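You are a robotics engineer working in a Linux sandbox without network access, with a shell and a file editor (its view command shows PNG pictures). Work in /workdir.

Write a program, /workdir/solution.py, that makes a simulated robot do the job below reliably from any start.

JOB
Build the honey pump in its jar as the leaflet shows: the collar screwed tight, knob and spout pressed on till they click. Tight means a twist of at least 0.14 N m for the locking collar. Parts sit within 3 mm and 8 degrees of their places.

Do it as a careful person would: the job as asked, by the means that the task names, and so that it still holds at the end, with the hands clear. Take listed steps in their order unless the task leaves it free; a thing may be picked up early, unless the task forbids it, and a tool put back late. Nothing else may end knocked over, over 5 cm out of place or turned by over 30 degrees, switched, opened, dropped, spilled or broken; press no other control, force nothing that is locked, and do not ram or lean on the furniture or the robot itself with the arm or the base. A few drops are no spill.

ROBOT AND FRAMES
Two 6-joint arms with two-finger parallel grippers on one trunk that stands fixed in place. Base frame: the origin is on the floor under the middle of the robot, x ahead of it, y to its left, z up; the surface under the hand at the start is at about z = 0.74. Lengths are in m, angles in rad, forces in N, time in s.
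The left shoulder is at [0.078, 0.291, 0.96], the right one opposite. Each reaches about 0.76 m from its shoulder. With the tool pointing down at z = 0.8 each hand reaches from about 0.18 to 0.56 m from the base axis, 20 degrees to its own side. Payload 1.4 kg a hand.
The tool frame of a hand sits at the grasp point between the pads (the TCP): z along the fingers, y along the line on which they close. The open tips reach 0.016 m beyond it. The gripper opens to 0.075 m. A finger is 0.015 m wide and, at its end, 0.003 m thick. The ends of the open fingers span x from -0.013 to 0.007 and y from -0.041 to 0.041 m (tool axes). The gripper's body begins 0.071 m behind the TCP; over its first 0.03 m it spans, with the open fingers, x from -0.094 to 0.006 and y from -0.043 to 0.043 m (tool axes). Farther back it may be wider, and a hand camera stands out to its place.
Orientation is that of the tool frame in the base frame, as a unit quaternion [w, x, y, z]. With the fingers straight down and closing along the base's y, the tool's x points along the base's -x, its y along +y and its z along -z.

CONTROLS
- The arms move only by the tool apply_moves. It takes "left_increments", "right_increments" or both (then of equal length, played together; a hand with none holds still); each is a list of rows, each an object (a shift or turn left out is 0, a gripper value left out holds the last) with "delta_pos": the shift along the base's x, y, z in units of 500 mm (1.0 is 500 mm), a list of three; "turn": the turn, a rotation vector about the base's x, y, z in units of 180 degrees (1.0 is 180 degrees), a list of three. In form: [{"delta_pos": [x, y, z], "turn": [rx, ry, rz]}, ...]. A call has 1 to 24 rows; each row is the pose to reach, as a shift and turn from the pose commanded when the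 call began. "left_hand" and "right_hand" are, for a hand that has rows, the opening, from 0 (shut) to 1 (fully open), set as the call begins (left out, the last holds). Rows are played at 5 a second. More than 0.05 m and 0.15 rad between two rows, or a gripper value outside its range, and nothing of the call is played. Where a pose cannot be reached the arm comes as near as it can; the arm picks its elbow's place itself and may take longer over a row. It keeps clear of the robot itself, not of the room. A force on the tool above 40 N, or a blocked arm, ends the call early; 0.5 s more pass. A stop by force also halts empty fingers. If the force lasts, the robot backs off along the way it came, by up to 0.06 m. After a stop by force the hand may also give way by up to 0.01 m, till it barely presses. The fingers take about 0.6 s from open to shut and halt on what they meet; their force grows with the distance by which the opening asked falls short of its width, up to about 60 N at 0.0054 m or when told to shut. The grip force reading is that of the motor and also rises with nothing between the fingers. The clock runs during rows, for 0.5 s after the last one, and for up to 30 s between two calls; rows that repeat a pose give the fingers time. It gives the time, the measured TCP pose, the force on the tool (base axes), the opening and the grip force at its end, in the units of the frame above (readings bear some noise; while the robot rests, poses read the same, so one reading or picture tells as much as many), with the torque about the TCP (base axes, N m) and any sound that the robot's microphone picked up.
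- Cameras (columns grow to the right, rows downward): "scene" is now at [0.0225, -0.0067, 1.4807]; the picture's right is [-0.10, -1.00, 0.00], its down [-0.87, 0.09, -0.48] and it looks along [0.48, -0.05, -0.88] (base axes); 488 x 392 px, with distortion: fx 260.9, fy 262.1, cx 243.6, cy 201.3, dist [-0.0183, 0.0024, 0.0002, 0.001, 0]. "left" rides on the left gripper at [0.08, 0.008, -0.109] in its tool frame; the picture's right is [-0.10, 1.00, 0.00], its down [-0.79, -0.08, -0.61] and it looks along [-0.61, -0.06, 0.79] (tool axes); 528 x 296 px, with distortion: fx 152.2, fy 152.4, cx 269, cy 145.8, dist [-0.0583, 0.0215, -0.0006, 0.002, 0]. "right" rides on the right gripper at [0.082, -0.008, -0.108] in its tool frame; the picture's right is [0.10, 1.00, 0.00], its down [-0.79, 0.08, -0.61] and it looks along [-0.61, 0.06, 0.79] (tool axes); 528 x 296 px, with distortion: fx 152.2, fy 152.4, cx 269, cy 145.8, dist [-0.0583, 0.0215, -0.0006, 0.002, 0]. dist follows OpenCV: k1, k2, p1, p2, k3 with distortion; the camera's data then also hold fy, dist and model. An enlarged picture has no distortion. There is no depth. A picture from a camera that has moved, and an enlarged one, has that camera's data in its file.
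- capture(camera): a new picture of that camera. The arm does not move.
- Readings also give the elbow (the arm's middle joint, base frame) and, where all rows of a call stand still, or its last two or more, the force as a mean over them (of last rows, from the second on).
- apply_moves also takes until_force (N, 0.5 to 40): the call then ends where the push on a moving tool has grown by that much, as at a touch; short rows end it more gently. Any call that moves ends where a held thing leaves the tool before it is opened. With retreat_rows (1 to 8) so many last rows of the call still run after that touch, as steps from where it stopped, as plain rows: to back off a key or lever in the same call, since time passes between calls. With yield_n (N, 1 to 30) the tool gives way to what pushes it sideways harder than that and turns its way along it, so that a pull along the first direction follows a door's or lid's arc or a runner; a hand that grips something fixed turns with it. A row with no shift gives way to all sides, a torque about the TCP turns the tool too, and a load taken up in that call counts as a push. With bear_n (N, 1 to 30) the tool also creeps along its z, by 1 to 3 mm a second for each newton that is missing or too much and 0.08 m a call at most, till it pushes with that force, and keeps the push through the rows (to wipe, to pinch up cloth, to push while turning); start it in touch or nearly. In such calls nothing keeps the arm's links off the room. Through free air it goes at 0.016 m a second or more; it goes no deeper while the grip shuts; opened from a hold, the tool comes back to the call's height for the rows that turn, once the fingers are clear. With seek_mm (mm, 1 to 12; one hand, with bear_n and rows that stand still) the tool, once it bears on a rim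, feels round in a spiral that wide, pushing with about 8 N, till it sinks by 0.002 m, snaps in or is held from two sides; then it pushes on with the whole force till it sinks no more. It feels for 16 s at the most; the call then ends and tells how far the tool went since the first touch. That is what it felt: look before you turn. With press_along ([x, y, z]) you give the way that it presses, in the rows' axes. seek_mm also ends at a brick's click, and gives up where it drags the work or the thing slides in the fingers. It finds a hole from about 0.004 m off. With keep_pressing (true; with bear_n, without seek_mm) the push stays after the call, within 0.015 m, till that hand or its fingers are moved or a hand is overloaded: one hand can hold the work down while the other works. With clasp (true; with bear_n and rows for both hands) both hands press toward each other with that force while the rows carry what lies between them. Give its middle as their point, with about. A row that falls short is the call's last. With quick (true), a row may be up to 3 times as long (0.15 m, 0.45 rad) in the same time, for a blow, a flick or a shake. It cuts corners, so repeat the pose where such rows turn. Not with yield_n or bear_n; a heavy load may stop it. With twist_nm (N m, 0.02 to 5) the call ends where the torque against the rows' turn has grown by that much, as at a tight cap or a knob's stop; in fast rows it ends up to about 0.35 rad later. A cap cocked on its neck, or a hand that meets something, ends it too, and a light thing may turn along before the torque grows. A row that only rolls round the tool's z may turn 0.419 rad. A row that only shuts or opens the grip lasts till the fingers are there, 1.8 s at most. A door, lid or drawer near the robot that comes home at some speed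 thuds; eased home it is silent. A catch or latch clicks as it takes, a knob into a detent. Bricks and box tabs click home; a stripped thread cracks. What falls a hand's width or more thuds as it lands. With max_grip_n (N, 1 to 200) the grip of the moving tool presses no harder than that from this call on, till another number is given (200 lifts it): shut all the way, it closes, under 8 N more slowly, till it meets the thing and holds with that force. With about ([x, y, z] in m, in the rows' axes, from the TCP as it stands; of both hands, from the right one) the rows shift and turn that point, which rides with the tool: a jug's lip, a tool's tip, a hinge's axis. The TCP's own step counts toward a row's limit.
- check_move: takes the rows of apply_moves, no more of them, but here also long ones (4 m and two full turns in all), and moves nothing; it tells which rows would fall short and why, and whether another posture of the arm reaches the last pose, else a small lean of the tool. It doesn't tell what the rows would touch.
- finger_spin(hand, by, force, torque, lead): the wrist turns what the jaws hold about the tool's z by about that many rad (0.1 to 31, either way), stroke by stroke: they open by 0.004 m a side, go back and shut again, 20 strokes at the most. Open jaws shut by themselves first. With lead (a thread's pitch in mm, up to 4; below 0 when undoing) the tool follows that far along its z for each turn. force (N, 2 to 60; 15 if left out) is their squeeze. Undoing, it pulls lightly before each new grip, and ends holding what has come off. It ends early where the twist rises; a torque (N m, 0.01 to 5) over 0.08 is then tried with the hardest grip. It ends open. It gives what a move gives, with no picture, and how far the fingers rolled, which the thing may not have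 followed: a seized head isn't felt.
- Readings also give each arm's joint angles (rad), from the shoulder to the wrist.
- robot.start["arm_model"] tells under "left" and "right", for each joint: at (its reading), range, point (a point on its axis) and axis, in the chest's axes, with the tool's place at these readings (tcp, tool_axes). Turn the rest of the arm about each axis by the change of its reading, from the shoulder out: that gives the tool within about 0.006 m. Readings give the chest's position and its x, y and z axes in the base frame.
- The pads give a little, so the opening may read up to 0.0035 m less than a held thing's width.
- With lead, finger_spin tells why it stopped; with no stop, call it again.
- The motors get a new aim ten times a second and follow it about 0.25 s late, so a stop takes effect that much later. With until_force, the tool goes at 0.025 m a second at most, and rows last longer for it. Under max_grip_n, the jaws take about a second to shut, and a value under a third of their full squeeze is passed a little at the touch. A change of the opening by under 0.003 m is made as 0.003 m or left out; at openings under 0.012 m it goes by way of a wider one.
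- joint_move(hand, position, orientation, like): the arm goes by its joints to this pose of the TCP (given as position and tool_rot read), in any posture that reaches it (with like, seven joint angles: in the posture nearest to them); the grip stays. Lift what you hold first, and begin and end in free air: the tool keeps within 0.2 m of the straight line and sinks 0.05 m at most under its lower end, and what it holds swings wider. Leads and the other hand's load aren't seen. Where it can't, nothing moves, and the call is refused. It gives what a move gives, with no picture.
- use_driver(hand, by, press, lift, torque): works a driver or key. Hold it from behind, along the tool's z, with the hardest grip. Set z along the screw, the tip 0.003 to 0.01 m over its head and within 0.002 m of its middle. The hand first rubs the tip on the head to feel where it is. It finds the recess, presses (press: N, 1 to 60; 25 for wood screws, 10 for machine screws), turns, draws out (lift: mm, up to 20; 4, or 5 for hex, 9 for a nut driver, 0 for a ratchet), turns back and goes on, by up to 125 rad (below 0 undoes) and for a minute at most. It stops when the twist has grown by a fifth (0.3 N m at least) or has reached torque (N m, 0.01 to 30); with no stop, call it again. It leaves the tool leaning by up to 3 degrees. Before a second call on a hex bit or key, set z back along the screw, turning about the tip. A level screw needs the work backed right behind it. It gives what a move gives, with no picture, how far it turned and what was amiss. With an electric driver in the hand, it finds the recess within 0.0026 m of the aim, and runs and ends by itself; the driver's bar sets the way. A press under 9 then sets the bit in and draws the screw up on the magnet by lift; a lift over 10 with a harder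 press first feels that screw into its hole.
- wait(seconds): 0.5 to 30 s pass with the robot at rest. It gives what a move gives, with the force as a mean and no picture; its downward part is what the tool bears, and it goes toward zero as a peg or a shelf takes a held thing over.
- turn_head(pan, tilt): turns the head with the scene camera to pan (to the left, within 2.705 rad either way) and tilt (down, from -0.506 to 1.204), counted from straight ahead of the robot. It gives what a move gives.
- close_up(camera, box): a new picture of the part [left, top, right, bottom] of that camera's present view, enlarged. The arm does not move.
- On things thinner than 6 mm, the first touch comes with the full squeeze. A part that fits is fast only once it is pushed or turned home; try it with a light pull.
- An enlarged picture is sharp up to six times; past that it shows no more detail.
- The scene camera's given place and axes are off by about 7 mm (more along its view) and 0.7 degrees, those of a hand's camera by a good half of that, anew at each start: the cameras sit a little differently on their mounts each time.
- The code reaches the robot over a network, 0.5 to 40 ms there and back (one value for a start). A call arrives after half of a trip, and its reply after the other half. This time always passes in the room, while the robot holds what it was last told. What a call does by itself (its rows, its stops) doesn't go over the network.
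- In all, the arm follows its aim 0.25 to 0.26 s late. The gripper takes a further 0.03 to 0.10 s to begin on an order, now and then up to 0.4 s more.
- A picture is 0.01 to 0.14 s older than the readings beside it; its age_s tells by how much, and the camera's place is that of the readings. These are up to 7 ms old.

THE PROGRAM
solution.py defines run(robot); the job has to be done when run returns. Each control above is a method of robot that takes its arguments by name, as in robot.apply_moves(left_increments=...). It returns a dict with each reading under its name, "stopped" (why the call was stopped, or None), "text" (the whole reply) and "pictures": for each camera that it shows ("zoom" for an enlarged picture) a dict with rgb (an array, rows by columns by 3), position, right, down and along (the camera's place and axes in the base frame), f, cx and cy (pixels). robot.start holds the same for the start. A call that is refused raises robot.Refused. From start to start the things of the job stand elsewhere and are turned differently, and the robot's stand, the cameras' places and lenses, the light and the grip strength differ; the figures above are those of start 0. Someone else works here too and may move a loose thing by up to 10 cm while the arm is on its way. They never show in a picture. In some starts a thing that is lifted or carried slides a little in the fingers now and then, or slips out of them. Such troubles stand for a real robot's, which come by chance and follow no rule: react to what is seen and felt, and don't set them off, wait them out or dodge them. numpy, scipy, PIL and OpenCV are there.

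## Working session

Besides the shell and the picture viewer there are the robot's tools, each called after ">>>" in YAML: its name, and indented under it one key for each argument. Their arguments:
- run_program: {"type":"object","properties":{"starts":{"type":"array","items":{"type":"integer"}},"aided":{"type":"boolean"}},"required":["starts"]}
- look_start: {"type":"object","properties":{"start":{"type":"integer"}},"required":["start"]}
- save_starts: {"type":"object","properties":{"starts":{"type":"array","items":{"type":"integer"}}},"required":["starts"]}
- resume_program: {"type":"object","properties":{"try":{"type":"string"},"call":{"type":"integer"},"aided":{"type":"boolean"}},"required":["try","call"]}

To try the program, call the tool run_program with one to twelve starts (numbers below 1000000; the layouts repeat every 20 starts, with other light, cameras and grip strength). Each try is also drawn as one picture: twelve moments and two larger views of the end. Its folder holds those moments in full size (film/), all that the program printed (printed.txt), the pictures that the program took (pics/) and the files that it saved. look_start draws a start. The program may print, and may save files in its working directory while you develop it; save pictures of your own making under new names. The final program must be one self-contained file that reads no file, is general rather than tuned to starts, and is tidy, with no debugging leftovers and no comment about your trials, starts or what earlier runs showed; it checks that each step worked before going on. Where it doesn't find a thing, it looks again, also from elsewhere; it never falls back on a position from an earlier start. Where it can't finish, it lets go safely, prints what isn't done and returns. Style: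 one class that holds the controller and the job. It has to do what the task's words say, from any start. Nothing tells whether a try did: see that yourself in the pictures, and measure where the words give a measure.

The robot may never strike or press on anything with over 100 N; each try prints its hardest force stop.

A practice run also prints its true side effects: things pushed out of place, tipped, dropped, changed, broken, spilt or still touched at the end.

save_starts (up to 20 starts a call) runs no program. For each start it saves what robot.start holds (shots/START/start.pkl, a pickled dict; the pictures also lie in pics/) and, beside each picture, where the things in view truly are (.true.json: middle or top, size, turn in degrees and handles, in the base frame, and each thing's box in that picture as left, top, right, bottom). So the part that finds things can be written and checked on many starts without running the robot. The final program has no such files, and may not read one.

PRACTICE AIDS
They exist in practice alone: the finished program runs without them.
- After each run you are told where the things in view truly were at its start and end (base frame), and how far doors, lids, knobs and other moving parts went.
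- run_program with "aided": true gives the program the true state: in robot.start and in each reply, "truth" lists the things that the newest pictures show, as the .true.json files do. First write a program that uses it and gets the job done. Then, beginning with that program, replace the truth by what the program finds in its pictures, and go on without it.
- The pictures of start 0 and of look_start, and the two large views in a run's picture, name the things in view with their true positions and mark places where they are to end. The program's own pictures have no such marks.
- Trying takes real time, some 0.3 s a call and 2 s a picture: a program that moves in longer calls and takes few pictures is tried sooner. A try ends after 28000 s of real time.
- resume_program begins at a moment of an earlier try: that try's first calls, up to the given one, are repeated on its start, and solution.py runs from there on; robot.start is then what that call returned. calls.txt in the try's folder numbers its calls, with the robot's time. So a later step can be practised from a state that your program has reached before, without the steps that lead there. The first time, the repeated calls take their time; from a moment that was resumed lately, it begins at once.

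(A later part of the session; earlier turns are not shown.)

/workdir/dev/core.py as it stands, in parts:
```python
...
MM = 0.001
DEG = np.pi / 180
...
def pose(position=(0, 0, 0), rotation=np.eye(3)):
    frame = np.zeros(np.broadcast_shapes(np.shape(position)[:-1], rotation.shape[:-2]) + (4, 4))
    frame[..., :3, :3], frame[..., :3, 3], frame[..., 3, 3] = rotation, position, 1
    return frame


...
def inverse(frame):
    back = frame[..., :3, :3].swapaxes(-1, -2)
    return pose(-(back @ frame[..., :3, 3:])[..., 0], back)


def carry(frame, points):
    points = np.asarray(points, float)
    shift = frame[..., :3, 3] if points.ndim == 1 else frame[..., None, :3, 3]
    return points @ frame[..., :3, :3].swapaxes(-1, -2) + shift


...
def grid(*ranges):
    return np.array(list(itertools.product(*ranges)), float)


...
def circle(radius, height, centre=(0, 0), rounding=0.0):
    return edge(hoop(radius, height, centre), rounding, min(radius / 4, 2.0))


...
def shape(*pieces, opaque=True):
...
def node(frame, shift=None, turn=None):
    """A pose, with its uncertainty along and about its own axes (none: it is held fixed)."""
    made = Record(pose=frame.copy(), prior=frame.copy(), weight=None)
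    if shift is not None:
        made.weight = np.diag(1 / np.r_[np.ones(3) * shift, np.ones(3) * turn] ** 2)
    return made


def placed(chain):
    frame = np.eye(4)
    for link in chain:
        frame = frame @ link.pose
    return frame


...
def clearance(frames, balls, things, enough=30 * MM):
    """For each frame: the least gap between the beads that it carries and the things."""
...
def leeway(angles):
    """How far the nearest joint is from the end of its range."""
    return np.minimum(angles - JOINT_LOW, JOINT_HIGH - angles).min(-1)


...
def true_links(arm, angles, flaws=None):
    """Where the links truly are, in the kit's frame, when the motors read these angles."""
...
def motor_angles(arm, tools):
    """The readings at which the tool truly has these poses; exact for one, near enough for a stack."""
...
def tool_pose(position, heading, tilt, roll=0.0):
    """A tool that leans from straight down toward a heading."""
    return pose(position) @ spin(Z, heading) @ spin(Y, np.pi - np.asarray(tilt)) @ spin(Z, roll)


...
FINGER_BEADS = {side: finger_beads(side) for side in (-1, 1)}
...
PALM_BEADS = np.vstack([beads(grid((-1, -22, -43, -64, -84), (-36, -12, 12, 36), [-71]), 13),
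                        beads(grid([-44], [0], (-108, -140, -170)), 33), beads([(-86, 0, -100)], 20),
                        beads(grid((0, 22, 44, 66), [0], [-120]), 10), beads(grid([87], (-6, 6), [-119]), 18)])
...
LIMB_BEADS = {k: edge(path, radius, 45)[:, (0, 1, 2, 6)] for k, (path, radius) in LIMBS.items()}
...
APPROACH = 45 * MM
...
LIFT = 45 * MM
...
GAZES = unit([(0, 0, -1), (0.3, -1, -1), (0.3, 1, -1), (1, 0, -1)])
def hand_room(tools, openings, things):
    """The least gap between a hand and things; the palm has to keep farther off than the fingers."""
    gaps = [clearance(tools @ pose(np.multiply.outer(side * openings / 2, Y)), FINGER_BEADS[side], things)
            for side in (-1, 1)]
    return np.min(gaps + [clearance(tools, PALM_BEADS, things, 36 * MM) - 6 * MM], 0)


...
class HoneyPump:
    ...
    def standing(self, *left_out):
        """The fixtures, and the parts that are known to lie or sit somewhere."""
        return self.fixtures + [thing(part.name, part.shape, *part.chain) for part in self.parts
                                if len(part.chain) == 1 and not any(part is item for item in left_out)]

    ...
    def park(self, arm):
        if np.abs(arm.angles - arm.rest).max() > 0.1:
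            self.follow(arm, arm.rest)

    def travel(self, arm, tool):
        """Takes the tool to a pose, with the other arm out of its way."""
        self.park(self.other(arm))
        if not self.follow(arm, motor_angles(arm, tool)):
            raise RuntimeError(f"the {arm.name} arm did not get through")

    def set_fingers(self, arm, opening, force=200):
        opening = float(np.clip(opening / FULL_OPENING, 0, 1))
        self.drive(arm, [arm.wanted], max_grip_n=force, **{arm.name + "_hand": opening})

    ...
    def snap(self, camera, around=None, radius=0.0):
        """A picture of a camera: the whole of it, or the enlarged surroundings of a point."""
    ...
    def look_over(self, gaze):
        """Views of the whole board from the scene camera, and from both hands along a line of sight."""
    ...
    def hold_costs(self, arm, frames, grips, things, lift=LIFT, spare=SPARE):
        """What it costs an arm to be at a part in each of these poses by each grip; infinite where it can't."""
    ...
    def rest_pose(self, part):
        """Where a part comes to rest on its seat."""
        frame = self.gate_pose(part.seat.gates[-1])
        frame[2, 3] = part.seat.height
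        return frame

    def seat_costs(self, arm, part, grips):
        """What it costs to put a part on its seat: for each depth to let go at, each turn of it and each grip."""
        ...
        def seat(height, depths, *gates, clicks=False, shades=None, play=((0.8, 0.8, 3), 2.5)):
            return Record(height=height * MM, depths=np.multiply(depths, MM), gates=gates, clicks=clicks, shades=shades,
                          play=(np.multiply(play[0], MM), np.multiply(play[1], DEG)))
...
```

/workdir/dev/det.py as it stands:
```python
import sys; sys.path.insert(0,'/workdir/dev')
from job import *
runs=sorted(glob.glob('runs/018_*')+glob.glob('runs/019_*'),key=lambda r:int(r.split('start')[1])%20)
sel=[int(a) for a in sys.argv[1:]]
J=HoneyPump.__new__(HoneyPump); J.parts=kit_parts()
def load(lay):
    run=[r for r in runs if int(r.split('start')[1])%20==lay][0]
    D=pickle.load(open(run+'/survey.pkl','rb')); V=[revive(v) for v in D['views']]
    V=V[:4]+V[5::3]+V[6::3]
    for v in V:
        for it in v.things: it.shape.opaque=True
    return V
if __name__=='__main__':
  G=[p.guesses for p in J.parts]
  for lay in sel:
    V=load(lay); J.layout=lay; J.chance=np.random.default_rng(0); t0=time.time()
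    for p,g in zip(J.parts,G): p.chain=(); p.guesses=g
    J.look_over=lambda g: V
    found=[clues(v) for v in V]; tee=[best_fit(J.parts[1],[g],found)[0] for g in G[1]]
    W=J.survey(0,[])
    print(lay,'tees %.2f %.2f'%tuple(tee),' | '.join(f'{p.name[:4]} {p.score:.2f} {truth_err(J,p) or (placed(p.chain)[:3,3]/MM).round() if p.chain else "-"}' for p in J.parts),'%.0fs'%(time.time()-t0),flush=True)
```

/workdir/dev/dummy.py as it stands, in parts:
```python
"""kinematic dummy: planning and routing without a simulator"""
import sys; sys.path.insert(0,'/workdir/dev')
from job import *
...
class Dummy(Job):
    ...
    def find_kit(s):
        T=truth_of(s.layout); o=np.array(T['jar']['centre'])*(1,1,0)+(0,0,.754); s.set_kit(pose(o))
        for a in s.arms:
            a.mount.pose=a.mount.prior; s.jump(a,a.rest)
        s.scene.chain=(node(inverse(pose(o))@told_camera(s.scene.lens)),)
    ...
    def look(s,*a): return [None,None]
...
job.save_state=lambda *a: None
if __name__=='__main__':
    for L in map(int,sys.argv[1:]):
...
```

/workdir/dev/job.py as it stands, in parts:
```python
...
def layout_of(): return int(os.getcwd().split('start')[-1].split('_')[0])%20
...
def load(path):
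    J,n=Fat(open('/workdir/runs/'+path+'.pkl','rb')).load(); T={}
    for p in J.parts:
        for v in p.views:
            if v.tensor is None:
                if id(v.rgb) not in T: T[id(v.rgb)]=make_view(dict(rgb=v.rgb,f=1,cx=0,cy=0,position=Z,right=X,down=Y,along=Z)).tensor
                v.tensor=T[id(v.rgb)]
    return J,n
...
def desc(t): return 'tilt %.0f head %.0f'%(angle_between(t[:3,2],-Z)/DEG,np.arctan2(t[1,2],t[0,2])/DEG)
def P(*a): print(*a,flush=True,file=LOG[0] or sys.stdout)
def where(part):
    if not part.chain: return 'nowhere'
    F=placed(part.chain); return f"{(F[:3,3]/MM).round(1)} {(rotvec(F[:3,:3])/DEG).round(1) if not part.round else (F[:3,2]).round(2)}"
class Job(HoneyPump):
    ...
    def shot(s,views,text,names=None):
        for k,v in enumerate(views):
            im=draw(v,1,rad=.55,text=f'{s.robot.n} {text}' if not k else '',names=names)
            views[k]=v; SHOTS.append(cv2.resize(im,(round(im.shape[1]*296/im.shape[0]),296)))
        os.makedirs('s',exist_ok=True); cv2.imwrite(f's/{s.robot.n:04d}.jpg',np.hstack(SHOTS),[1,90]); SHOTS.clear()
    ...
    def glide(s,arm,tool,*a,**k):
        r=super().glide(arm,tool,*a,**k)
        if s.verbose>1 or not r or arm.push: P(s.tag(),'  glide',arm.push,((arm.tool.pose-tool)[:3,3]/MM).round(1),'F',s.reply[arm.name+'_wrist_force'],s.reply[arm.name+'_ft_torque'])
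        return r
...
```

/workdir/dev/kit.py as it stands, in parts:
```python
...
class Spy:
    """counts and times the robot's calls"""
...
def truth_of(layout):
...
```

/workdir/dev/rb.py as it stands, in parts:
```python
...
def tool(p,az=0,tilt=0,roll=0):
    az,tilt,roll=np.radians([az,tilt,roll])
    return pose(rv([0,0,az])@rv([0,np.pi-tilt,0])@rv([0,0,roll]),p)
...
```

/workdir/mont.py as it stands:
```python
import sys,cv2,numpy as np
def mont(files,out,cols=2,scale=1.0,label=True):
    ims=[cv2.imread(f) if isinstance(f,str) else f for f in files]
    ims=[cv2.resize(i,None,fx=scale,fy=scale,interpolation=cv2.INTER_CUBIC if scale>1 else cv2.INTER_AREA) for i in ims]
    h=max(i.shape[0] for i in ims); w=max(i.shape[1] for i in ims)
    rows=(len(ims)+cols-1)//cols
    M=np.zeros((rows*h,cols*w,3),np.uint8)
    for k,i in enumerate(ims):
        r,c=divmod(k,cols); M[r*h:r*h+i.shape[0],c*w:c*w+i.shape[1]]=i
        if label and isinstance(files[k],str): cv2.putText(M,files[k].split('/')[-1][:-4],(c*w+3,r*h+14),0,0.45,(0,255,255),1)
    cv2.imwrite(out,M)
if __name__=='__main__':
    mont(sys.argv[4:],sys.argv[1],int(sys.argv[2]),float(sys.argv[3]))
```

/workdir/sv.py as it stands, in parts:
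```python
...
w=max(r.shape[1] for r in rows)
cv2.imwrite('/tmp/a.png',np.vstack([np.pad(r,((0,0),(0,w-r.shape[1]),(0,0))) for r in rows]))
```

```bash
cd /workdir; for L in 0 2 3 4 5 6 7 8 9 10 11 12 13 14 15 16 17 18 19; do echo "== $L"; grep -h "plan \|set_down\|TROUBLE\|route\|LEEWAY\|press\|strokes\|helpers 0\|peer \[\]" /tmp/dummy$L.txt | sed 's/  */ /g; s/\[ /[/g' | awk '!(/TROUBLE/ && seen++>0)' | grep -v "plan.*\[[0-3]\.[0-9]* *[0-9.]* *\]" | cut -c1-130; done
```

```text
== 0
[9] plan body left [6.88 0.67] w 31.6 tilt 60 head -76 at [101.1 119.3 0. ] [-0. -0. -166.5] 5s
[21] set_down True [80. 150. -1.] [-0. -0. -80.] (np.float64(inf),)
[91] in, offset [-0. -0. -22.] helpers 0
[113] plan lid right [5.17 0.4 ] w 48.8 tilt 30 head 7 at [64.9 -225.2 0. ] [0. -0. 7.3] 0s
 strokes of 25 right
[233] in, offset [-0. -0. -25.] helpers 0
[236] plan knob right [4.75 2.33] w 38.0 tilt 38 head 90 at [108.1 -33.8 0. ] [-0. -0. 1.] 0s
 press lever 83 most push 33 [0.48 0.65 1.21 0.93 0.58 -0.99]
[252] plan spout right [7.21 1.19] w 25.0 tilt 13 head 148 at [-217.2 14.3 -0.2] [-45.3 83.4 -99.5] 14s
 press lever 149 most push 28 [0.22 0.6 1.79 0.26 1.13 -1.04]
== 2
[94] plan lid right [11.02 1.22] w 9.5 tilt 45 head -26 at [73.9 -213.3 0. ] [0. 0. 63.8] 1s
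[107] set_down True [-145. -120. -1.] [0. -0. 80.] (np.float64(inf),)
[108] plan lid left [5. 2.07] w 9.5 tilt 82 head -10 at [-145. -120. -1.] [0. -0. 80.] 0s
 route 150 True 3.1s
[129] TROUBLE install_collar RuntimeError('no hand can get at the collar') plan_pick < pick < bring < install
== 3
[119] TROUBLE install_collar RuntimeError('no hand can get at the collar') plan_pick < pick < bring < install
== 4
[9] TROUBLE install_body RuntimeError('no hand can get at the body') plan_pick < pick < bring < install
== 5
[24] in, offset [-0. 0. -16.] helpers 0
[60] TROUBLE install_spring RuntimeError('no hand can get at the spring') plan_pick < pick < bring < install
== 6
[104] plan lid right [8.35 0.56] w 48.8 tilt 24 head -41 at [46.6 -225.6 0. ] [0. -0. 138.8] 1s
[117] set_down True [-145. -30. -1.] [-0. -0. -120.] (np.float64(inf),)
 strokes of 25 right
 press lever 54 most push 33 [0.47 0.76 0.97 1.01 0.02 -0.05]
[262] plan spout right [11.17 0.67] w 25.0 tilt 22 head -73 at [-178.1 -120.5 6.4] [-74.9 -103.2 78.8] 12s
[274] set_down True [-173.6 -66. 14.6] [-23.3 -132. 101.1] (np.float64(inf),)
[275] plan spout right [5.47 1.07] w 25.0 tilt 45 head 70 at [-173.6 -66. 14.6] [-23.3 -132. 101.1] 0s
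 press lever 166 most push 17 [0.03 0.92 1.39 0.76 1.05 1.63]
== 7
[9] plan body left [6.56 0.46] w 31.6 tilt 37 head 34 at [85. 269.3 -0. ] [0. -0. -161.3] 5s
[21] set_down True [65. 240. -1.] [0. -0. 100.] (np.float64(inf),)
 route 150 True 0.8s
 strokes of 25 right
[235] in, offset [-0. -0. -25.] helpers 0
[238] TROUBLE install_knob RuntimeError('no hand can get at the knob') plan_pick < pick < bring < install
== 8
[120] TROUBLE install_collar RuntimeError('no hand can get at the collar') plan_pick < pick < bring < install
== 9
[99] plan lid right [9.9 0.78] w 9.5 tilt 23 head -53 at [49.1 -195.3 0. ] [-0. -0. -142.8] 1s
[111] set_down True [65. -210. -1.] [0. -0. -60.] (np.float64(inf),)
 strokes of 25 right
[239] TROUBLE install_knob RuntimeError('no hand can get at the knob') plan_pick < pick < bring < install
== 10
[9] plan body left [6.71 0.6 ] w 31.6 tilt 61 head 15 at [8.5 234. 0. ] [-0. -0. -164.6] 5s
 route 150 True 0.8s
[22] set_down True [-130. 0. -1.] [0. -0. 100.] (np.float64(inf),)
[115] TROUBLE install_lid RuntimeError('no hand can get at the lid') plan_pick < pick < bring < install
== 11
[74] in, offset [-0. 0. -22.] helpers 0
 strokes of 25 right
[207] TROUBLE install_ring RuntimeError('no hand can get at the ring') plan_pick < pick < bring < install
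== 12
[8] plan body left [6.15 0.56] w 31.6 tilt 60 head 31 at [99.8 242.2 0. ] [-0. 0. 151.5] 4s
 route 150 True 0.8s
[20] set_down True [80. 240. -1.] [0. -0. 80.] (np.float64(inf),)
[59] plan second ball left [11.07 2.37] w 16.0 tilt 0 head 46 at [0.2 217.9 7.9] [-0. -0. 1.] 1s
[71] set_down True [-145. 75. 6.9] [-0. -0. 1.] (np.float64(inf),)
[72] plan second ball right [4.06 1.86] w 16.0 tilt 30 head -30 at [-145. 75. 6.9] [-0. -0. 1.] 0s
[128] plan lid right [7.83 0.43] w 48.8 tilt 31 head 3 at [70. -165.3 0. ] [-0. 0. -177.1] 2s
 route 150 True 5.4s
[141] set_down True [-145. 15. -1.] [-0. -0. -80.] (np.float64(inf),)
 strokes of 25 left
[253] plan ring right [10.98 1.1 ] w 23.6 tilt 0 head 179 at [-98. -291.2 -14. ] [-0. -0. 1.] 2s
[265] set_down True [-130. -75. -1.] [-0. -0. 1.] (np.float64(inf),)
[266] plan ring right [4.57 1.68] w 23.6 tilt 30 head -60 at [-130. -75. -1.] [-0. -0. 1.] 1s
[277] in, offset [-0. -0. -25.] helpers 0
 press lever 83 most push 33 [0.53 0.73 1.06 0.83 0.13 -0.22]
[296] plan spout right [8.47 1.88] w 25.0 tilt 27 head 68 at [-216.4 -191.4 2.2] [-47.8 -131.1 98.4] 12s
 press lever 201 most push 20 [0.18 0.72 2.01 -0.88 1.11 -0.27]
== 13
[9] TROUBLE install_body RuntimeError('no hand can get at the body') plan_pick < pick < bring < install
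== 14
[94] plan lid right [9.09 0.69] w 9.5 tilt 38 head -14 at [76.5 -175.3 0. ] [-0. -0. -103.8] 1s
[107] set_down True [-130. -0. -1.] [-0. -0. -100.] (np.float64(inf),)
 strokes of 25 left
[221] plan ring left [11.07 0.91] w 23.6 tilt 8 head 2 at [-185.7 89.8 -14. ] [-0. 0. 1.] 1s
[233] set_down True [-145. 75. -1.] [-0. -0. 1.] (np.float64(inf),)
[234] plan ring left [7.31 4.75] w 23.6 tilt 45 head 45 at [-145. 75. -1.] [-0. -0. 1.] 1s
[252] TROUBLE install_knob RuntimeError('no hand can get at the knob') plan_pick < pick < bring < install
== 15
[94] plan lid right [14.49 0.63] w 9.5 tilt 38 head -4 at [92.8 -216.6 0. ] [-0. -0. -94.] 1s
[106] set_down True [-145. -90. -1.] [0. -0. -40.] (np.float64(inf),)
[107] plan lid left [9.22 0.62] w 48.8 tilt 45 head -40 at [-145. -90. -1.] [0. -0. -40.] 1s
[122] set_down True [80. 240. -1.] [0. -0. 40.] (np.float64(inf),)
 strokes of 25 left
[248] plan knob left [4.06 1.22] w 38.0 tilt 38 head -43 at [-71. -160.6 0. ] [-0. -0. 1.] 0s
 press lever 111 most push 32 [-0.44 0.76 1.05 0.69 -0.21 0.28]
[266] plan spout right [7.62 1.44] w 25.0 tilt 30 head 79 at [-164.6 -227.9 15.6] [-13.7 -137. 104.9] 11s
 press lever 171 most push 29 [0.26 0.98 1.23 0.16 1.21 -0.78]
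== 16
[9] plan body left [6.62 0.49] w 31.6 tilt 45 head -43 at [98.2 265.9 0. ] [-0. -0. -102.6] 4s
[21] set_down True [20. 240. -1.] [0. -0. -40.] (np.float64(inf),)
[74] TROUBLE install_spring RuntimeError('no hand can get at the spring') plan_pick < pick < bring < install
== 17
[103] TROUBLE install_lid RuntimeError('no hand can get at the lid') plan_pick < pick < bring < install
== 18
[47] TROUBLE install_second_ball RuntimeError('no hand can get at the second ball') plan_pick < pick < bring < install
== 19
[75] in, offset [0. 0. -22.] helpers 0
[96] plan lid right [7.69 1.06] w 9.5 tilt 8 head -77 at [107.6 -197.4 -0. ] [-0. 0. -167.4] 2s
[108] set_down True [80. -240. -1.] [-0. -0. -120.] (np.float64(inf),)
 strokes of 25 left
[234] plan knob right [4.8 0.88] w 38.0 tilt 10 head 118 at [-171.9 -267.2 -3.2] [-0.64 -0.21 0.74] 0s
 press lever 151 most push 21 [0.4 0.88 1.09 1.03 0.78 1.76]
[250] plan spout right [4.87 0.77] w 25.0 tilt 31 head 89 at [-189.5 23.5 11.6] [15.5 -108.2 142.3] 0s
 press lever 149 most push 21 [0.3 0.89 1.26 0.94 0.79 1.63]
```

```bash
cd /workdir; cat > dev/why.py <<'E'
import sys; sys.path.insert(0,'/workdir/dev')
from dummy import *
def staged(L,name):
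    """a dummy with everything before this part in place"""
    J=Dummy(L); J.find_kit()
    for p in J.parts: p.chain=(node(J.real[p.name]),)
    for p in J.parts:
        if p.name==name: return J,p
        p.chain=() if p.seat.shades else (node(J.rest_pose(p)),); p.done=True
        if p.name=='collar': p.chain[0].pose[2,3]=COLLAR_HOME
def why(J,part,frames=None):
    frames=(placed(part.chain) if frames is None else frames)@part.symmetries; g=part.grips; things=J.standing(part)
    tools=(frames[:,None]@g.tools).reshape(-1,4,4); op=np.resize(g.widths,len(tools))+SPARE
    for arm in J.arms:
        ok=tools[:,2,2]<.2; out=[ok.sum()]
        for up,back in (0,0),(LIFT,0),(0,APPROACH):
            ok&=leeway(motor_angles(arm,pose(up*Z)@tools@pose(-back*Z)))>.04; out.append(ok.sum())
        T,O=tools[ok],op[ok]; s=''
        if len(T):
            R=np.array([hand_room(T,O,[it]) for it in things]); k=R.min(0).argmax()
            s=f'best room {R.min(0)[k]/MM:.1f} '+desc(T[k])+' '+' '.join(f'{it.name}:{r/MM:.1f}' for it,r in zip(things,R[:,k]) if r<3*MM)+f' free {(R.min(0)>.5*MM).sum()}'
        c=J.hold_costs(arm,frames,g,things)
        print('  ',arm.name,'reach',*out,s,'final',np.isfinite(c).sum(),'direct',np.isfinite(J.seat_costs(arm,part,g).min((0,1))).sum())
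if __name__=='__main__':
  for a in sys.argv[1:]:
    L,name=a.split(':'); J,p=staged(int(L),name.replace('_',' ')); print(a,where(p),'jar',(inverse(J.arms[0].foot)[:2,3]+(0.06,.3)).round(3)); why(J,p)
E
export OMP_NUM_THREADS=1 OPENBLAS_NUM_THREADS=1; python3 dev/why.py 2:collar 3:collar 4:body 7:knob 8:collar 9:knob 10:lid 11:ring 13:body 14:knob 16:spring 17:lid 18:second_ball
```

```text
2:collar [140.8 -21.5 -14. ] [-0.  0.  1.] jar [0.565 0.015]
   left reach 3888 151 151 151 best room -24.4 tilt 60 head -39 board:-24.4 stands:-10.4 jar:-18.6 table:-23.6 body:-1.5 plunger:2.0 lid:-22.5 free 0 final 0 direct 81
   right reach 3888 158 158 158 best room -24.4 tilt 60 head 21 board:-24.4 stands:-7.7 jar:-20.5 table:-23.6 body:-5.9 lid:-22.5 free 0 final 0 direct 50
3:collar [-182.5 -175.    -5. ] [-0.44 -0.01  0.9 ] jar [ 0.415 -0.085]
   left reach 3912 637 619 563 best room -3.2 tilt 47 head -134 stands:-1.8 jar:-3.2 trunk:-1.1 free 0 final 0 direct 102
   right reach 3912 1111 1038 948 best room 2.7 tilt 29 head -147 trunk:2.7 free 3 final 0 direct 124
4:body [136.9 224.5   5.2] [-105.5  -36.1 -105.5] jar [ 0.515 -0.135]
   left reach 943 97 97 88 best room 3.9 tilt 47 head 23  free 1 final 1 direct 53
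   right reach 943 0 0 0  final 0 direct 176
7:knob [106.6 -38.1   3.1] [0.16 0.01 0.99] jar [ 0.465 -0.035]
   left reach 3900 351 350 323 best room -2.8 tilt 51 head -82 board:-1.5 jar:-2.8 free 0 final 0 direct 107
   right reach 3900 511 479 399 best room 2.2 tilt 50 head 82 jar:2.3 lid:2.2 free 6 final 0 direct 111
8:collar [-191.2 -168.3    7.1] [-0.99  0.1  -0.  ] jar [ 0.465 -0.135]
   left reach 4524 935 931 764 best room -4.0 tilt 48 head -106 board:-3.4 table:-4.0 trunk:1.6 free 0 final 0 direct 66
   right reach 4524 1081 989 913 best room 8.2 tilt 23 head -138  free 11 final 2 direct 124
9:knob [129.9 -47.7 -13.4] [ 0.1  -0.13  0.99] jar [ 0.515 -0.185]
   left reach 3900 0 0 0  final 0 direct 42
   right reach 3900 428 416 372 best room -1.0 tilt 37 head 40 board:-0.5 table:-1.0 free 0 final 0 direct 125
10:lid [118.  -94.7   0.4] [ 0.7 13.7  2.3] jar [ 0.515 -0.135]
   left reach 540 0 0 0  final 0 direct 15
   right reach 540 33 31 31 best room -5.1 tilt 31 head 4 jar:-5.1 free 0 final 0 direct 36
11:ring [-189.8  -67.1   -3. ] [ 0. -0. -1.] jar [ 0.465 -0.135]
   left reach 3888 716 688 648 best room -1.1 tilt 38 head -57 board:-1.1 table:-0.3 trunk:2.6 free 0 final 0 direct 66
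   right reach 3888 1618 1570 1416 best room 3.0 tilt 7 head -177  free 6 final 0 direct 138
13:body [136.4 271.4   5.2] [-106.5  -34.9 -106.5] jar [ 0.515 -0.185]
   left reach 943 93 93 86 best room 20.8 tilt 41 head -5  free 43 final 33 direct 38
   right reach 943 0 0 0  final 0 direct 188
14:knob [-127.3 -318.7    8.9] [ 0. -0. -1.] jar [0.565 0.065]
   left reach 3888 288 285 263 best room 8.8 tilt 45 head -44  free 38 final 38 direct 84
   right reach 3888 1481 1444 1346 best room 14.1 tilt 0 head 1  free 486 final 478 direct 48
16:spring [125.8 103.3  -3.2] [0.98 0.19 0.  ] jar [ 0.515 -0.135]
   left reach 13824 1870 1866 1794 best room -5.7 tilt 44 head -33 board:-0.3 table:-5.7 plunger:-0.4 free 0 final 0 direct 86
   right reach 13824 2518 2510 2024 best room -12.6 tilt 53 head 52 board:-2.6 stands:-5.2 jar:-12.4 table:-12.6 room:-4.2 body:-10.5 free 0 final 0 direct 232
17:lid [  65.2 -205.5    0. ] [  -0.   -0. -133.] jar [ 0.615 -0.085]
   left reach 552 0 0 0  final 0 direct 1
   right reach 552 111 109 109 best room 12.5 tilt 30 head -43  free 26 final 26 direct 2
18:second_ball [ 23.4 252.5   7.9] [-0. -0.  1.] jar [ 0.515 -0.085]
   left reach 1296 391 382 354 best room 0.1 tilt 38 head 15 board:0.1 plunger:0.9 free 0 final 0 direct 16
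   right reach 1296 98 98 92 best room -1.6 tilt 45 head 30 board:-0.2 plunger:-1.6 free 0 final 0 direct 42
```

```bash
cd /workdir; cat > dev/maps.py <<'E'
import sys; sys.path.insert(0,'/workdir/dev')
from why import *
ims=[]
for L in range(20):
    J,_=staged(L,'body'); im=np.full((330,330,3),255,np.uint8); s=430
    px=lambda p: np.int32(np.c_[165-p[:,1]*s,130-p[:,0]*s]*4)
    cols={'body':(90,90,90),'ball':(0,0,0),'spring':(255,0,255),'plunger':(0,140,255),'lid':(200,200,0),'collar':(255,0,0),'ring':(0,200,200),'knob':(0,0,255),'spout':(0,160,0)}
    for it in J.standing():
        if it.name=='table': continue
        for so in it.shape.solids:
            h=cv2.convexHull(px(carry(placed(it.chain),so.corners)))
            c=cols.get(it.name.split()[-1])
            if c: cv2.fillConvexPoly(im,h,c,cv2.LINE_AA,2)
            else: cv2.polylines(im,[h],True,(150,150,150),1,cv2.LINE_AA,2)
    for a in J.arms: cv2.circle(im,tuple(px(a.foot[None,:3,3])[0].tolist()),int(.67*s*4),(0,0,200),1,cv2.LINE_AA,2)
    cv2.putText(im,str(L),(5,20),0,.7,(0,0,0),2); ims.append(im[20:260])
cv2.imwrite('/tmp/a.png',np.vstack([np.hstack(ims[k:k+5]) for k in range(0,20,5)]))
E
export OMP_NUM_THREADS=1 OPENBLAS_NUM_THREADS=1; python3 dev/maps.py; python3 -c "
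import pickle; s=pickle.load(open('/workdir/shots/0/start.pkl','rb')); 
for j in s['arm_model']['right']['joints'] if 'joints' in s['arm_model']['right'] else [s['arm_model']['right']]: print(j)"
```

```text
{'at': [0.71995, 0.20665, 0.0, 1.41407, 1.50465, 1.56155, 0.71733], 'range': [[-2.58309, 3.01942], [-1.53589, 2.05949], [0.0, 0.0], [0.03491, 3.05433], [-1.53589, 1.53589], [0.03491, 3.10669], [-2.05949, 2.05949]], 'point': [[0.06, -0.3, -0.0409], [0.075, -0.2868, 0.0], [0.075, -0.2868, 0.0], [0.1157, -0.2511, 0.2584], [0.302, -0.0877, 0.3061], [0.3326, -0.0609, 0.2327], [0.3031, -0.0863, 0.1968]], 'axis': [[0.0, 0.0, 1.0], [-0.6594, 0.7518, 0.0], [0.0, 0.0, 0.0], [-0.6594, 0.7518, 0.0], [-0.6594, 0.7518, 0.0], [-0.7517, -0.6593, -0.0163], [0.0062, 0.0177, -0.9998]], 'slides': [False, False, False, False, False, False, False], 'tcp': [0.2599, -0.0841, 0.0656], 'tool_axes': [[-1.0, -0.0027, -0.0062], [-0.0028, 0.9998, 0.0177], [0.0062, 0.0177, -0.9998]]}
```

View /tmp/a.png

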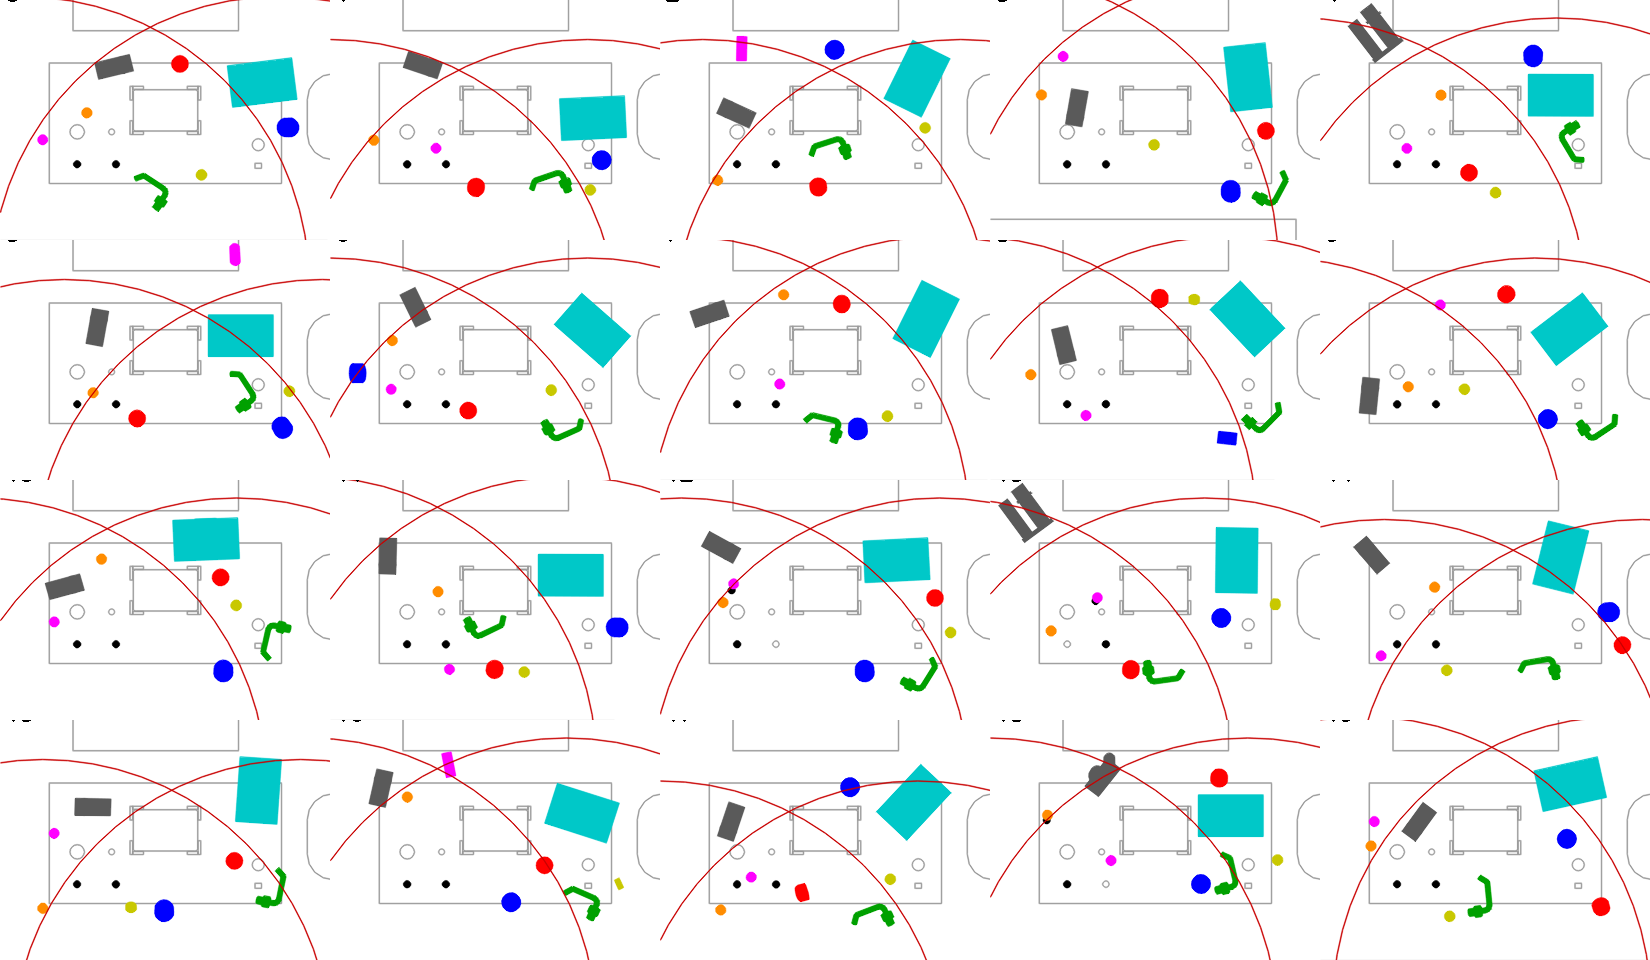

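```bash
cd /workdir; cat > /tmp/t.py <<'E'
import sys; sys.path.insert(0,'/workdir/dev')
from kit import *
for L in 12,13,18,5,2,17:
    seen={}
    for g in glob.glob('/workdir/shots/*/pics/*.true.json'):
        if int(g.split('/')[3])%20==L:
            for t in json.load(open(g))['things']: seen.setdefault((t['name'],tuple(np.round(t['centre'],2))),t)
    o=np.array(truth_of(L)['jar']['centre'])*(1,1,0)+(0,0,.754)
    print(L,[(k[0][-10:],((np.array(t['centre'])-o)*1000).round().tolist(),t.get('tilt')) for k,t in seen.items() if any(w in k[0] for w in ('ball','spring','collar','knob'))])
print(sorted({k[0] for k in seen}))
E
python3 /tmp/t.py; cat dev/poses.py
```

```text
12 [('valve ball', [-125.0, 205.0, 14.0], 0), ('valve ball', [-125.0, 115.0, 14.0], 0), ('ump spring', [15.0, 213.0, 27.0], 0), ('ing collar', [-187.0, -92.0, 7.0], 25), ('pump knob', [-18.0, -254.0, 12.0], 0)]
13 [('valve ball', [-125.0, 205.0, 14.0], 0), ('valve ball', [-125.0, 115.0, 14.0], 0), ('ump spring', [-17.0, 135.0, 27.0], 0), ('ing collar', [-64.0, -153.0, 13.0], 0), ('pump knob', [-186.0, 57.0, 5.0], 27)]
18 [('valve ball', [-125.0, 205.0, 14.0], 0), ('valve ball', [-125.0, 115.0, 14.0], 0), ('ump spring', [-70.0, 103.0, 27.0], 0), ('ing collar', [-124.0, -106.0, 13.0], 0), ('pump knob', [123.0, -148.0, 6.0], 31)]
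5 [('valve ball', [-125.0, 205.0, 14.0], 0), ('valve ball', [-125.0, 115.0, 14.0], 0), ('ing collar', [-179.0, -271.0, 6.0], 23), ('pump knob', [-158.0, 66.0, 12.0], 0), ('ump spring', [126.0, 168.0, 13.0], 0)]
2 [('valve ball', [-125.0, 205.0, 14.0], 0), ('valve ball', [-125.0, 115.0, 14.0], 0), ('ump spring', [140.0, 194.0, -3.0], 90), ('ing collar', [140.0, -22.0, -1.0], 0), ('pump knob', [-180.0, 18.0, 7.0], 39)]
17 [('valve ball', [-125.0, 205.0, 14.0], 0), ('valve ball', [-125.0, 115.0, 14.0], 0), ('ump spring', [-108.0, 173.0, 27.0], 0), ('pump knob', [-143.0, 49.0, 12.0], 0), ('ing collar', [100.0, -58.0, 13.0], 0)]
['green staff t-shirt', 'honey jar', 'jar lid', 'locking collar', 'portion ring', 'pump board', 'pump body', 'pump knob', 'pump plunger', 'pump spout', 'pump spring', 'valve ball']
"""detects the parts in the saved surveys; keeps the candidate nearest to the truth -> /workdir/dev/poses.pkl"""
import sys; sys.path.insert(0,'/workdir/dev')
from det import *
G=[p.guesses for p in J.parts]; out={}
for lay in sel:
    V=load(lay); J.layout=lay; best={}
    for seed in range(3):
        J.chance=np.random.default_rng(seed)
        for p,g in zip(J.parts,G): p.chain=(); p.guesses=g+([best[p.name][1]] if p.name in best and best[p.name][0]<5 else [])
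        J.look_over=lambda g: V
        J.survey(0,[])
        for p in J.parts:
            e=truth_err(J,p)
            if p.chain:
                c=float(e.split('/')[0])+abs(float(e.split('/')[1]))/4 if e else 0
                if p.name not in best or c<best[p.name][0]: best[p.name]=c,placed(p.chain)
        if len(best)==10 and max(b[0] for b in best.values())<5: break
    print(lay,{k:round(v[0],1) for k,v in best.items() if v[0]>4},len(best),flush=True)
    pickle.dump({k:v[1] for k,v in best.items()},open(f'/workdir/dev/poses{lay}.pkl','wb'))
```

```bash
cd /workdir; cat > /tmp/t.py <<'E'
import sys; sys.path.insert(0,'/workdir/dev')
from kit import *
for L in range(20):
    f=f'/workdir/dev/poses{L}.pkl'; R=pickle.load(open(f,'rb'))
    R['first ball']=pose((-.125,.205,.014)); R['second ball']=pose((-.125,.115,.014))
    if L==5: R['spring']=pose((.126,.168,-.014))
    if L==17: R['knob']=pose((-.143,.049,0))
    pickle.dump(R,open(f,'wb'))
E
python3 /tmp/t.py; cat > /tmp/e.py <<'E'
s=open('/workdir/dev/why.py').read()
a=s.index("        T,O=tools[ok]"); b=s.index("        c=J.hold_costs")
s=s[:a]+'''        T,O=tools[ok],op[ok]; s=''
        if len(T):
            labels=[]; R=[]
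            for up,back in (0,0),(LIFT/2,0),(LIFT,0),(0,APPROACH):
                U=pose(up*Z)@T@pose(-back*Z)
                for it in things:
                    R.append(np.min([clearance(U@pose(np.multiply.outer(sd*O/2,Y)),FINGER_BEADS[sd],[it]) for sd in(-1,1)],0)); labels.append(f'F{up/MM:.0f}.{back/MM:.0f}:{it.name}')
                    R.append(clearance(U,PALM_BEADS,[it],.036)-.006); labels.append(f'P{up/MM:.0f}.{back/MM:.0f}:{it.name}')
            fr=true_links(arm,motor_angles(arm,T))
            for it in things:
                for k,b in LIMB_BEADS.items(): R.append(clearance(fr[:,k],b,[it])-.012); labels.append(f'L{k}:{it.name}')
            R=np.array(R); k=R.min(0).argmax()
            s=f'best room {R.min(0)[k]/MM:.1f} '+desc(T[k])+' '+' '.join(f'{n}={r/MM:.1f}' for n,r in zip(labels,R[:,k]) if r<min(3*MM,R.min(0)[k]+4*MM))+f' free {(R.min(0)>.5*MM).sum()}'
'''+s[b:]
open('/workdir/dev/why.py','w').write(s)
E
python3 /tmp/e.py; export OMP_NUM_THREADS=1 OPENBLAS_NUM_THREADS=1; python3 dev/why.py 3:collar 7:knob 8:collar 9:knob 10:lid 11:ring 16:spring 17:collar 18:knob 5:spring 4:collar| grep -v "reach [0-9]* 0 "
```

```text
3:collar [-182.5 -175.    -5. ] [-0.44 -0.01  0.9 ] jar [ 0.415 -0.085]
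   left reach 3912 637 619 563 best room -4.0 tilt 33 head -125 P0.0:trunk=-4.0 P0.45:jar=-1.2 P0.45:lid=-2.0 L3:lid=-2.6 free 0 final 0 direct 102
   right reach 3912 1111 1038 948 best room -7.5 tilt 31 head 138 P0.0:stands=-7.5 free 0 final 0 direct 124
7:knob [106.6 -38.1   3.1] [0.16 0.01 0.99] jar [ 0.465 -0.035]
   left reach 3900 351 350 323 best room -7.7 tilt 51 head -82 F0.45:jar=-7.7 P0.45:jar=-7.1 F0.45:lid=-7.7 P0.45:lid=-7.1 free 0 final 0 direct 107
   right reach 3900 511 479 399 best room -0.2 tilt 43 head 84 F0.0:jar=1.4 P0.0:lid=0.8 F22.0:jar=1.4 F22.0:lid=-0.2 P22.0:lid=0.8 F45.0:lid=2.6 free 0 final 0 direct 111
8:collar [-191.2 -168.3    7.1] [-0.99  0.1  -0.  ] jar [ 0.465 -0.135]
   left reach 4524 935 931 764 best room -4.0 tilt 48 head -106 F0.0:board=-3.4 F0.0:table=-4.0 free 0 final 0 direct 66
   right reach 4524 1081 989 913 best room 1.7 tilt 15 head -177 P0.0:stands=1.7 free 2 final 2 direct 124
9:knob [129.9 -47.7 -13.4] [ 0.1  -0.13  0.99] jar [ 0.515 -0.185]
   right reach 3900 428 416 372 best room -5.5 tilt 47 head 52 F0.0:board=-3.1 P0.0:board=-5.5 F0.0:table=-5.1 F0.45:jar=-1.7 F0.45:lid=-5.3 P0.45:lid=-4.3 free 0 final 0 direct 125
10:lid [118.  -94.7   0.4] [ 0.7 13.7  2.3] jar [ 0.515 -0.135]
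   right reach 540 33 31 31 best room -5.1 tilt 31 head 4 P0.0:jar=-5.1 P22.0:jar=-5.1 free 0 final 0 direct 36
11:ring [-189.8  -67.1   -3. ] [ 0. -0. -1.] jar [ 0.465 -0.135]
   left reach 3888 716 688 648 best room -2.1 tilt 45 head -72 F0.0:board=-2.1 F0.0:table=-0.8 F0.0:knob=-0.0 free 0 final 0 direct 66
   right reach 3888 1618 1570 1416 best room -0.8 tilt 0 head -57 F0.0:board=0.6 P0.0:trunk=-0.8 P22.0:trunk=-0.8 P45.0:trunk=-0.8 P0.45:trunk=-0.8 free 0 final 0 direct 138
16:spring [125.8 103.3  -3.2] [0.98 0.19 0.  ] jar [ 0.515 -0.135]
   left reach 13824 1870 1866 1794 best room -9.7 tilt 49 head -25 F0.0:table=-6.1 P0.45:plunger=-7.2 L3:plunger=-9.7 free 0 final 0 direct 86
   right reach 13824 2518 2510 2024 best room -15.6 tilt 45 head 41 P0.0:jar=-15.6 P22.0:jar=-15.6 P45.0:jar=-15.6 P0.45:body=-14.7 free 0 final 0 direct 232
17:collar [100.3 -57.5   0. ] [ 0. -0.  1.] jar [ 0.615 -0.085]
   right reach 3888 276 267 249 best room -15.7 tilt 53 head 40 F0.0:jar=-12.9 P0.0:jar=-14.9 F0.0:lid=-12.1 P0.0:lid=-15.7 F22.0:jar=-12.7 P22.0:jar=-14.9 F22.0:lid=-14.2 P22.0:lid=-15.1 F45.0:lid=-13.9 F0.45:jar=-12.9 F0.45:lid=-12.2 free 0 final 0 direct 48
18:knob [ 116.8 -148.5   -3.2] [0.58 0.01 0.82] jar [ 0.515 -0.085]
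   right reach 3948 394 382 328 best room 5.8 tilt 31 head 49  free 41 final 41 direct 106
5:spring [126. 168. -14.] [0. 0. 1.] jar [0.565 0.065]
   left reach 11664 1124 1094 998 best room 18.0 tilt 45 head -45  free 108 final 108 direct 168
4:collar [ 121.2 -110.9   -3.2] [ 0.41 -0.01  0.91] jar [ 0.515 -0.135]
   right reach 3924 372 365 347 best room 14.1 tilt 41 head 46  free 40 final 40 direct 109
```

```bash
cd /workdir; cat > solution.py <<'E'
import sys; sys.path.insert(0,'/workdir/dev')
from job import *
import job
def run(robot):
    job.LOG[0]=open('log.txt','w')
    spy=Spy(robot); J=Job(spy); J.layout=layout_of(); J.verbose=0
    J.find_kit(); arm=J.arms[1]; J.look_over(GAZES[0]); J.set_fingers(arm,0)
    P('mount',(arm.mount.pose[:3,3]/MM).round(1))
    cam=np.array([87,0,-119])*MM; corners=grid((70,104),(-22,22),(-136,-104))*MM
    for tilt,roll in (55,0),(70,0),(62,-35),(62,35),(80,0):
        T=tool_pose((0,0,0),62*DEG,tilt*DEG,roll*DEG); T[:3,3]=np.array([-.135,-.085,0])-carry(T,cam)
        T[2,3]-=carry(T,corners)[:,2].min()
        P('pose',tilt,roll,(T[:3,3]/MM).round(),leeway(motor_angles(arm,T)).round(2))
        if leeway(motor_angles(arm,T))<0: continue
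        try:
            J.travel(arm,pose(.06*Z)@T); J.look(arm,np.array([0,0,.05]),.08); J.glide(arm,pose(.012*Z)@T)
            for dz in 6,0,-6,-12,-18,-24:
                if (T[2,3]+16*MM*T[2,2]+dz*MM)<.004: break
                ok=J.glide(arm,pose(dz*MM*Z)@T,.1); t=arm.tool.pose
                P('  ',dz,'corner z %.1f'%(carry(t,corners)[:,2].min()/MM),'tcp %.1f'%(t[2,3]/MM),desc(t),J.reply['right_wrist_force'])
                if not ok or J.reply['right_wrist_force'][2]>14: break
            v=J.snap(J.scene,carry(t,cam),.07); J.shot([v],'touch')
            J.glide(arm,pose(.06*Z)@T)
        except RuntimeError as e: P(repr(e))
    J.park(arm)
E
```

```text
(no output)
```

>>> run_program:
  starts: [5]

```text
start 5: the program ran to its end; ended at 104 s after 90 calls; force stops 0; side effects: none; picture: runs/048_start5/film.png
truly, at the start (base frame, m): pump body middle [0.618, 0.223, 0.81], turned 170.0 degrees; valve ball middle [0.44, 0.27, 0.768], turned -90.0 degrees; valve ball middle [0.44, 0.18, 0.768], turned -90.0 degrees; pump plunger middle [0.467, 0.233, 0.796], turned -36.0 degrees; jar lid middle [0.6, -0.11, 0.768], turned -90.0 degrees; portion ring middle [0.47, -0.222, 0.745], turned -41.0 degrees; locking collar middle [0.386, -0.206, 0.76], turned -30.0 degrees; pump knob middle [0.407, 0.131, 0.766], turned -49.0 degrees; pump spout middle [0.475, -0.106, 0.766], turned -57.0 degrees; pump board middle [0.535, 0.065, 0.77], turned -90.0 degrees; honey jar middle [0.565, 0.065, 0.799], turned -90.0 degrees
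truly, at the end (base frame, m): pump body middle [0.618, 0.223, 0.81], turned 170.0 degrees; pump spring middle [0.691, 0.233, 0.767], turned 13.0 degrees; pump plunger middle [0.467, 0.233, 0.796], turned -36.0 degrees; jar lid middle [0.6, -0.11, 0.768], turned -90.0 degrees; portion ring middle [0.47, -0.222, 0.745], turned -41.0 degrees; locking collar middle [0.386, -0.206, 0.76], turned -30.0 degrees; pump knob middle [0.407, 0.131, 0.766], turned -49.0 degrees; pump spout middle [0.475, -0.106, 0.766], turned -57.0 degrees; green staff t-shirt middle [0.55, -0.355, 0.784], its own corners (two of the hem, then the upper outer ends) [[0.454, -0.373, 0.742], [0.565, -0.339, 0.741], [0.456, -0.453, 0.749], [0.474, -0.293, 0.741]], the middle of its top edge [0.656, -0.385, 0.746], 12% lying open; folded green t-shirt middle [0.555, -0.694, 0.769], turned -89.0 degrees
```

```bash
cd /workdir; cat runs/048_start5/log.txt | cut -c1-160; ls runs/048_start5/s; cat sv.py; python3 sv.py 048_start5 $(ls runs/048_start5/s | sed 's/.jpg//' | sed 's/^0*//')
```

```text
mount [  83.1   -6.9 -110.5]
pose 55 0 [-66.  45.  26.] 1.02
   6 corner z 6.0 tcp 31.5 tilt 55 head 62 [-0.7, -0.5, 0.7]
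   0 corner z -0.3 tcp 25.2 tilt 55 head 62 [-0.1, -0.6, 0.7]
   -6 corner z -4.4 tcp 21.4 tilt 55 head 62 [0.2, -0.1, -0.7]
   -12 corner z -8.8 tcp 16.5 tilt 55 head 62 [-1.2, -0.8, 1.4]
pose 70 0 [-69.  40.  62.] 0.77
   6 corner z 9.9 tcp 72.4 tilt 70 head 62 [-0.2, -0.7, 0.4]
   0 corner z 4.3 tcp 67.2 tilt 70 head 62 [-1.3, -1.4, 0.6]
   -6 corner z -2.8 tcp 59.5 tilt 70 head 62 [-0.2, -1.3, 1.8]
   -12 corner z -7.1 tcp 55.6 tilt 70 head 62 [-1.8, -0.8, 2.1]
   -18 corner z -7.6 tcp 56.1 tilt 71 head 62 [-2.3, -2.9, 5.7]
   -24 corner z -8.0 tcp 56.3 tilt 71 head 62 [-5.0, -4.2, 9.0]
pose 62 -35 [-114.   61.   38.] 0.84
   6 corner z 6.9 tcp 44.6 tilt 62 head 62 [-1.4, -1.0, 1.5]
   0 corner z 2.4 tcp 40.7 tilt 62 head 62 [0.0, 0.0, 0.0]
   -6 corner z -2.5 tcp 34.7 tilt 62 head 62 [-1.1, -1.6, 1.1]
   -12 corner z -8.0 tcp 29.3 tilt 62 head 62 [-1.2, -1.8, 2.1]
   -18 corner z -15.1 tcp 21.9 tilt 62 head 62 [-0.6, -0.5, 0.6]
   -24 corner z -20.4 tcp 17.6 tilt 62 head 62 [-0.5, -0.7, 1.4]
pose 62 35 [-26.  14.  38.] 0.98
   6 corner z 22.9 tcp 70.1 tilt 66 head 61 [-0.8, 0.4, 2.7]
   0 corner z 19.4 tcp 68.6 tilt 66 head 61 [-0.1, -0.4, 2.9]
   -6 corner z 15.0 tcp 66.0 tilt 67 head 61 [-0.4, -0.6, 3.6]
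   -12 corner z 13.1 tcp 65.5 tilt 68 head 61 [-0.5, -0.9, 5.2]
   -18 corner z 9.4 tcp 63.3 tilt 68 head 61 [-1.1, -0.8, 5.0]
   -24 corner z 6.3 tcp 62.4 tilt 69 head 60 [-1.1, -0.5, 6.2]
pose 80 0 [-73.  32.  84.] 0.47
   6 corner z 5.9 tcp 90.5 tilt 80 head 62 [0.1, -1.2, 1.2]
   0 corner z 0.2 tcp 84.8 tilt 80 head 62 [-1.4, -0.6, 0.1]
   -6 corner z -4.7 tcp 80.1 tilt 80 head 62 [-0.9, -0.7, 0.1]
   -12 corner z -5.1 tcp 80.7 tilt 81 head 62 [-2.9, -3.6, 5.0]
   -18 corner z -5.3 tcp 82.9 tilt 82 head 62 [-4.3, -3.2, 6.8]
   -24 corner z -5.2 tcp 83.9 tilt 82 head 62 [-4.9, -3.8, 7.8]
0040.jpg
0052.jpg
0064.jpg
0076.jpg
0088.jpg
import sys,cv2,numpy as np
run=sys.argv[1]; ims=[cv2.imread(f'runs/{run}/s/{int(n):04d}.jpg') if n.isdigit() else cv2.imread(f'runs/{run}/{n}') for n in sys.argv[2:]]
rows=[[]]
for im in ims:
    if sum(i.shape[1] for i in rows[-1])+im.shape[1]>1600 and rows[-1]: rows.append([])
    rows[-1].append(im)
H=lambda r:max(i.shape[0] for i in r)
rows=[np.hstack([np.pad(i,((0,H(r)-i.shape[0]),(0,0),(0,0))) for i in r]) for r in rows]
w=max(r.shape[1] for r in rows)
cv2.imwrite('/tmp/a.png',np.vstack([np.pad(r,((0,0),(0,w-r.shape[1]),(0,0))) for r in rows]))
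```

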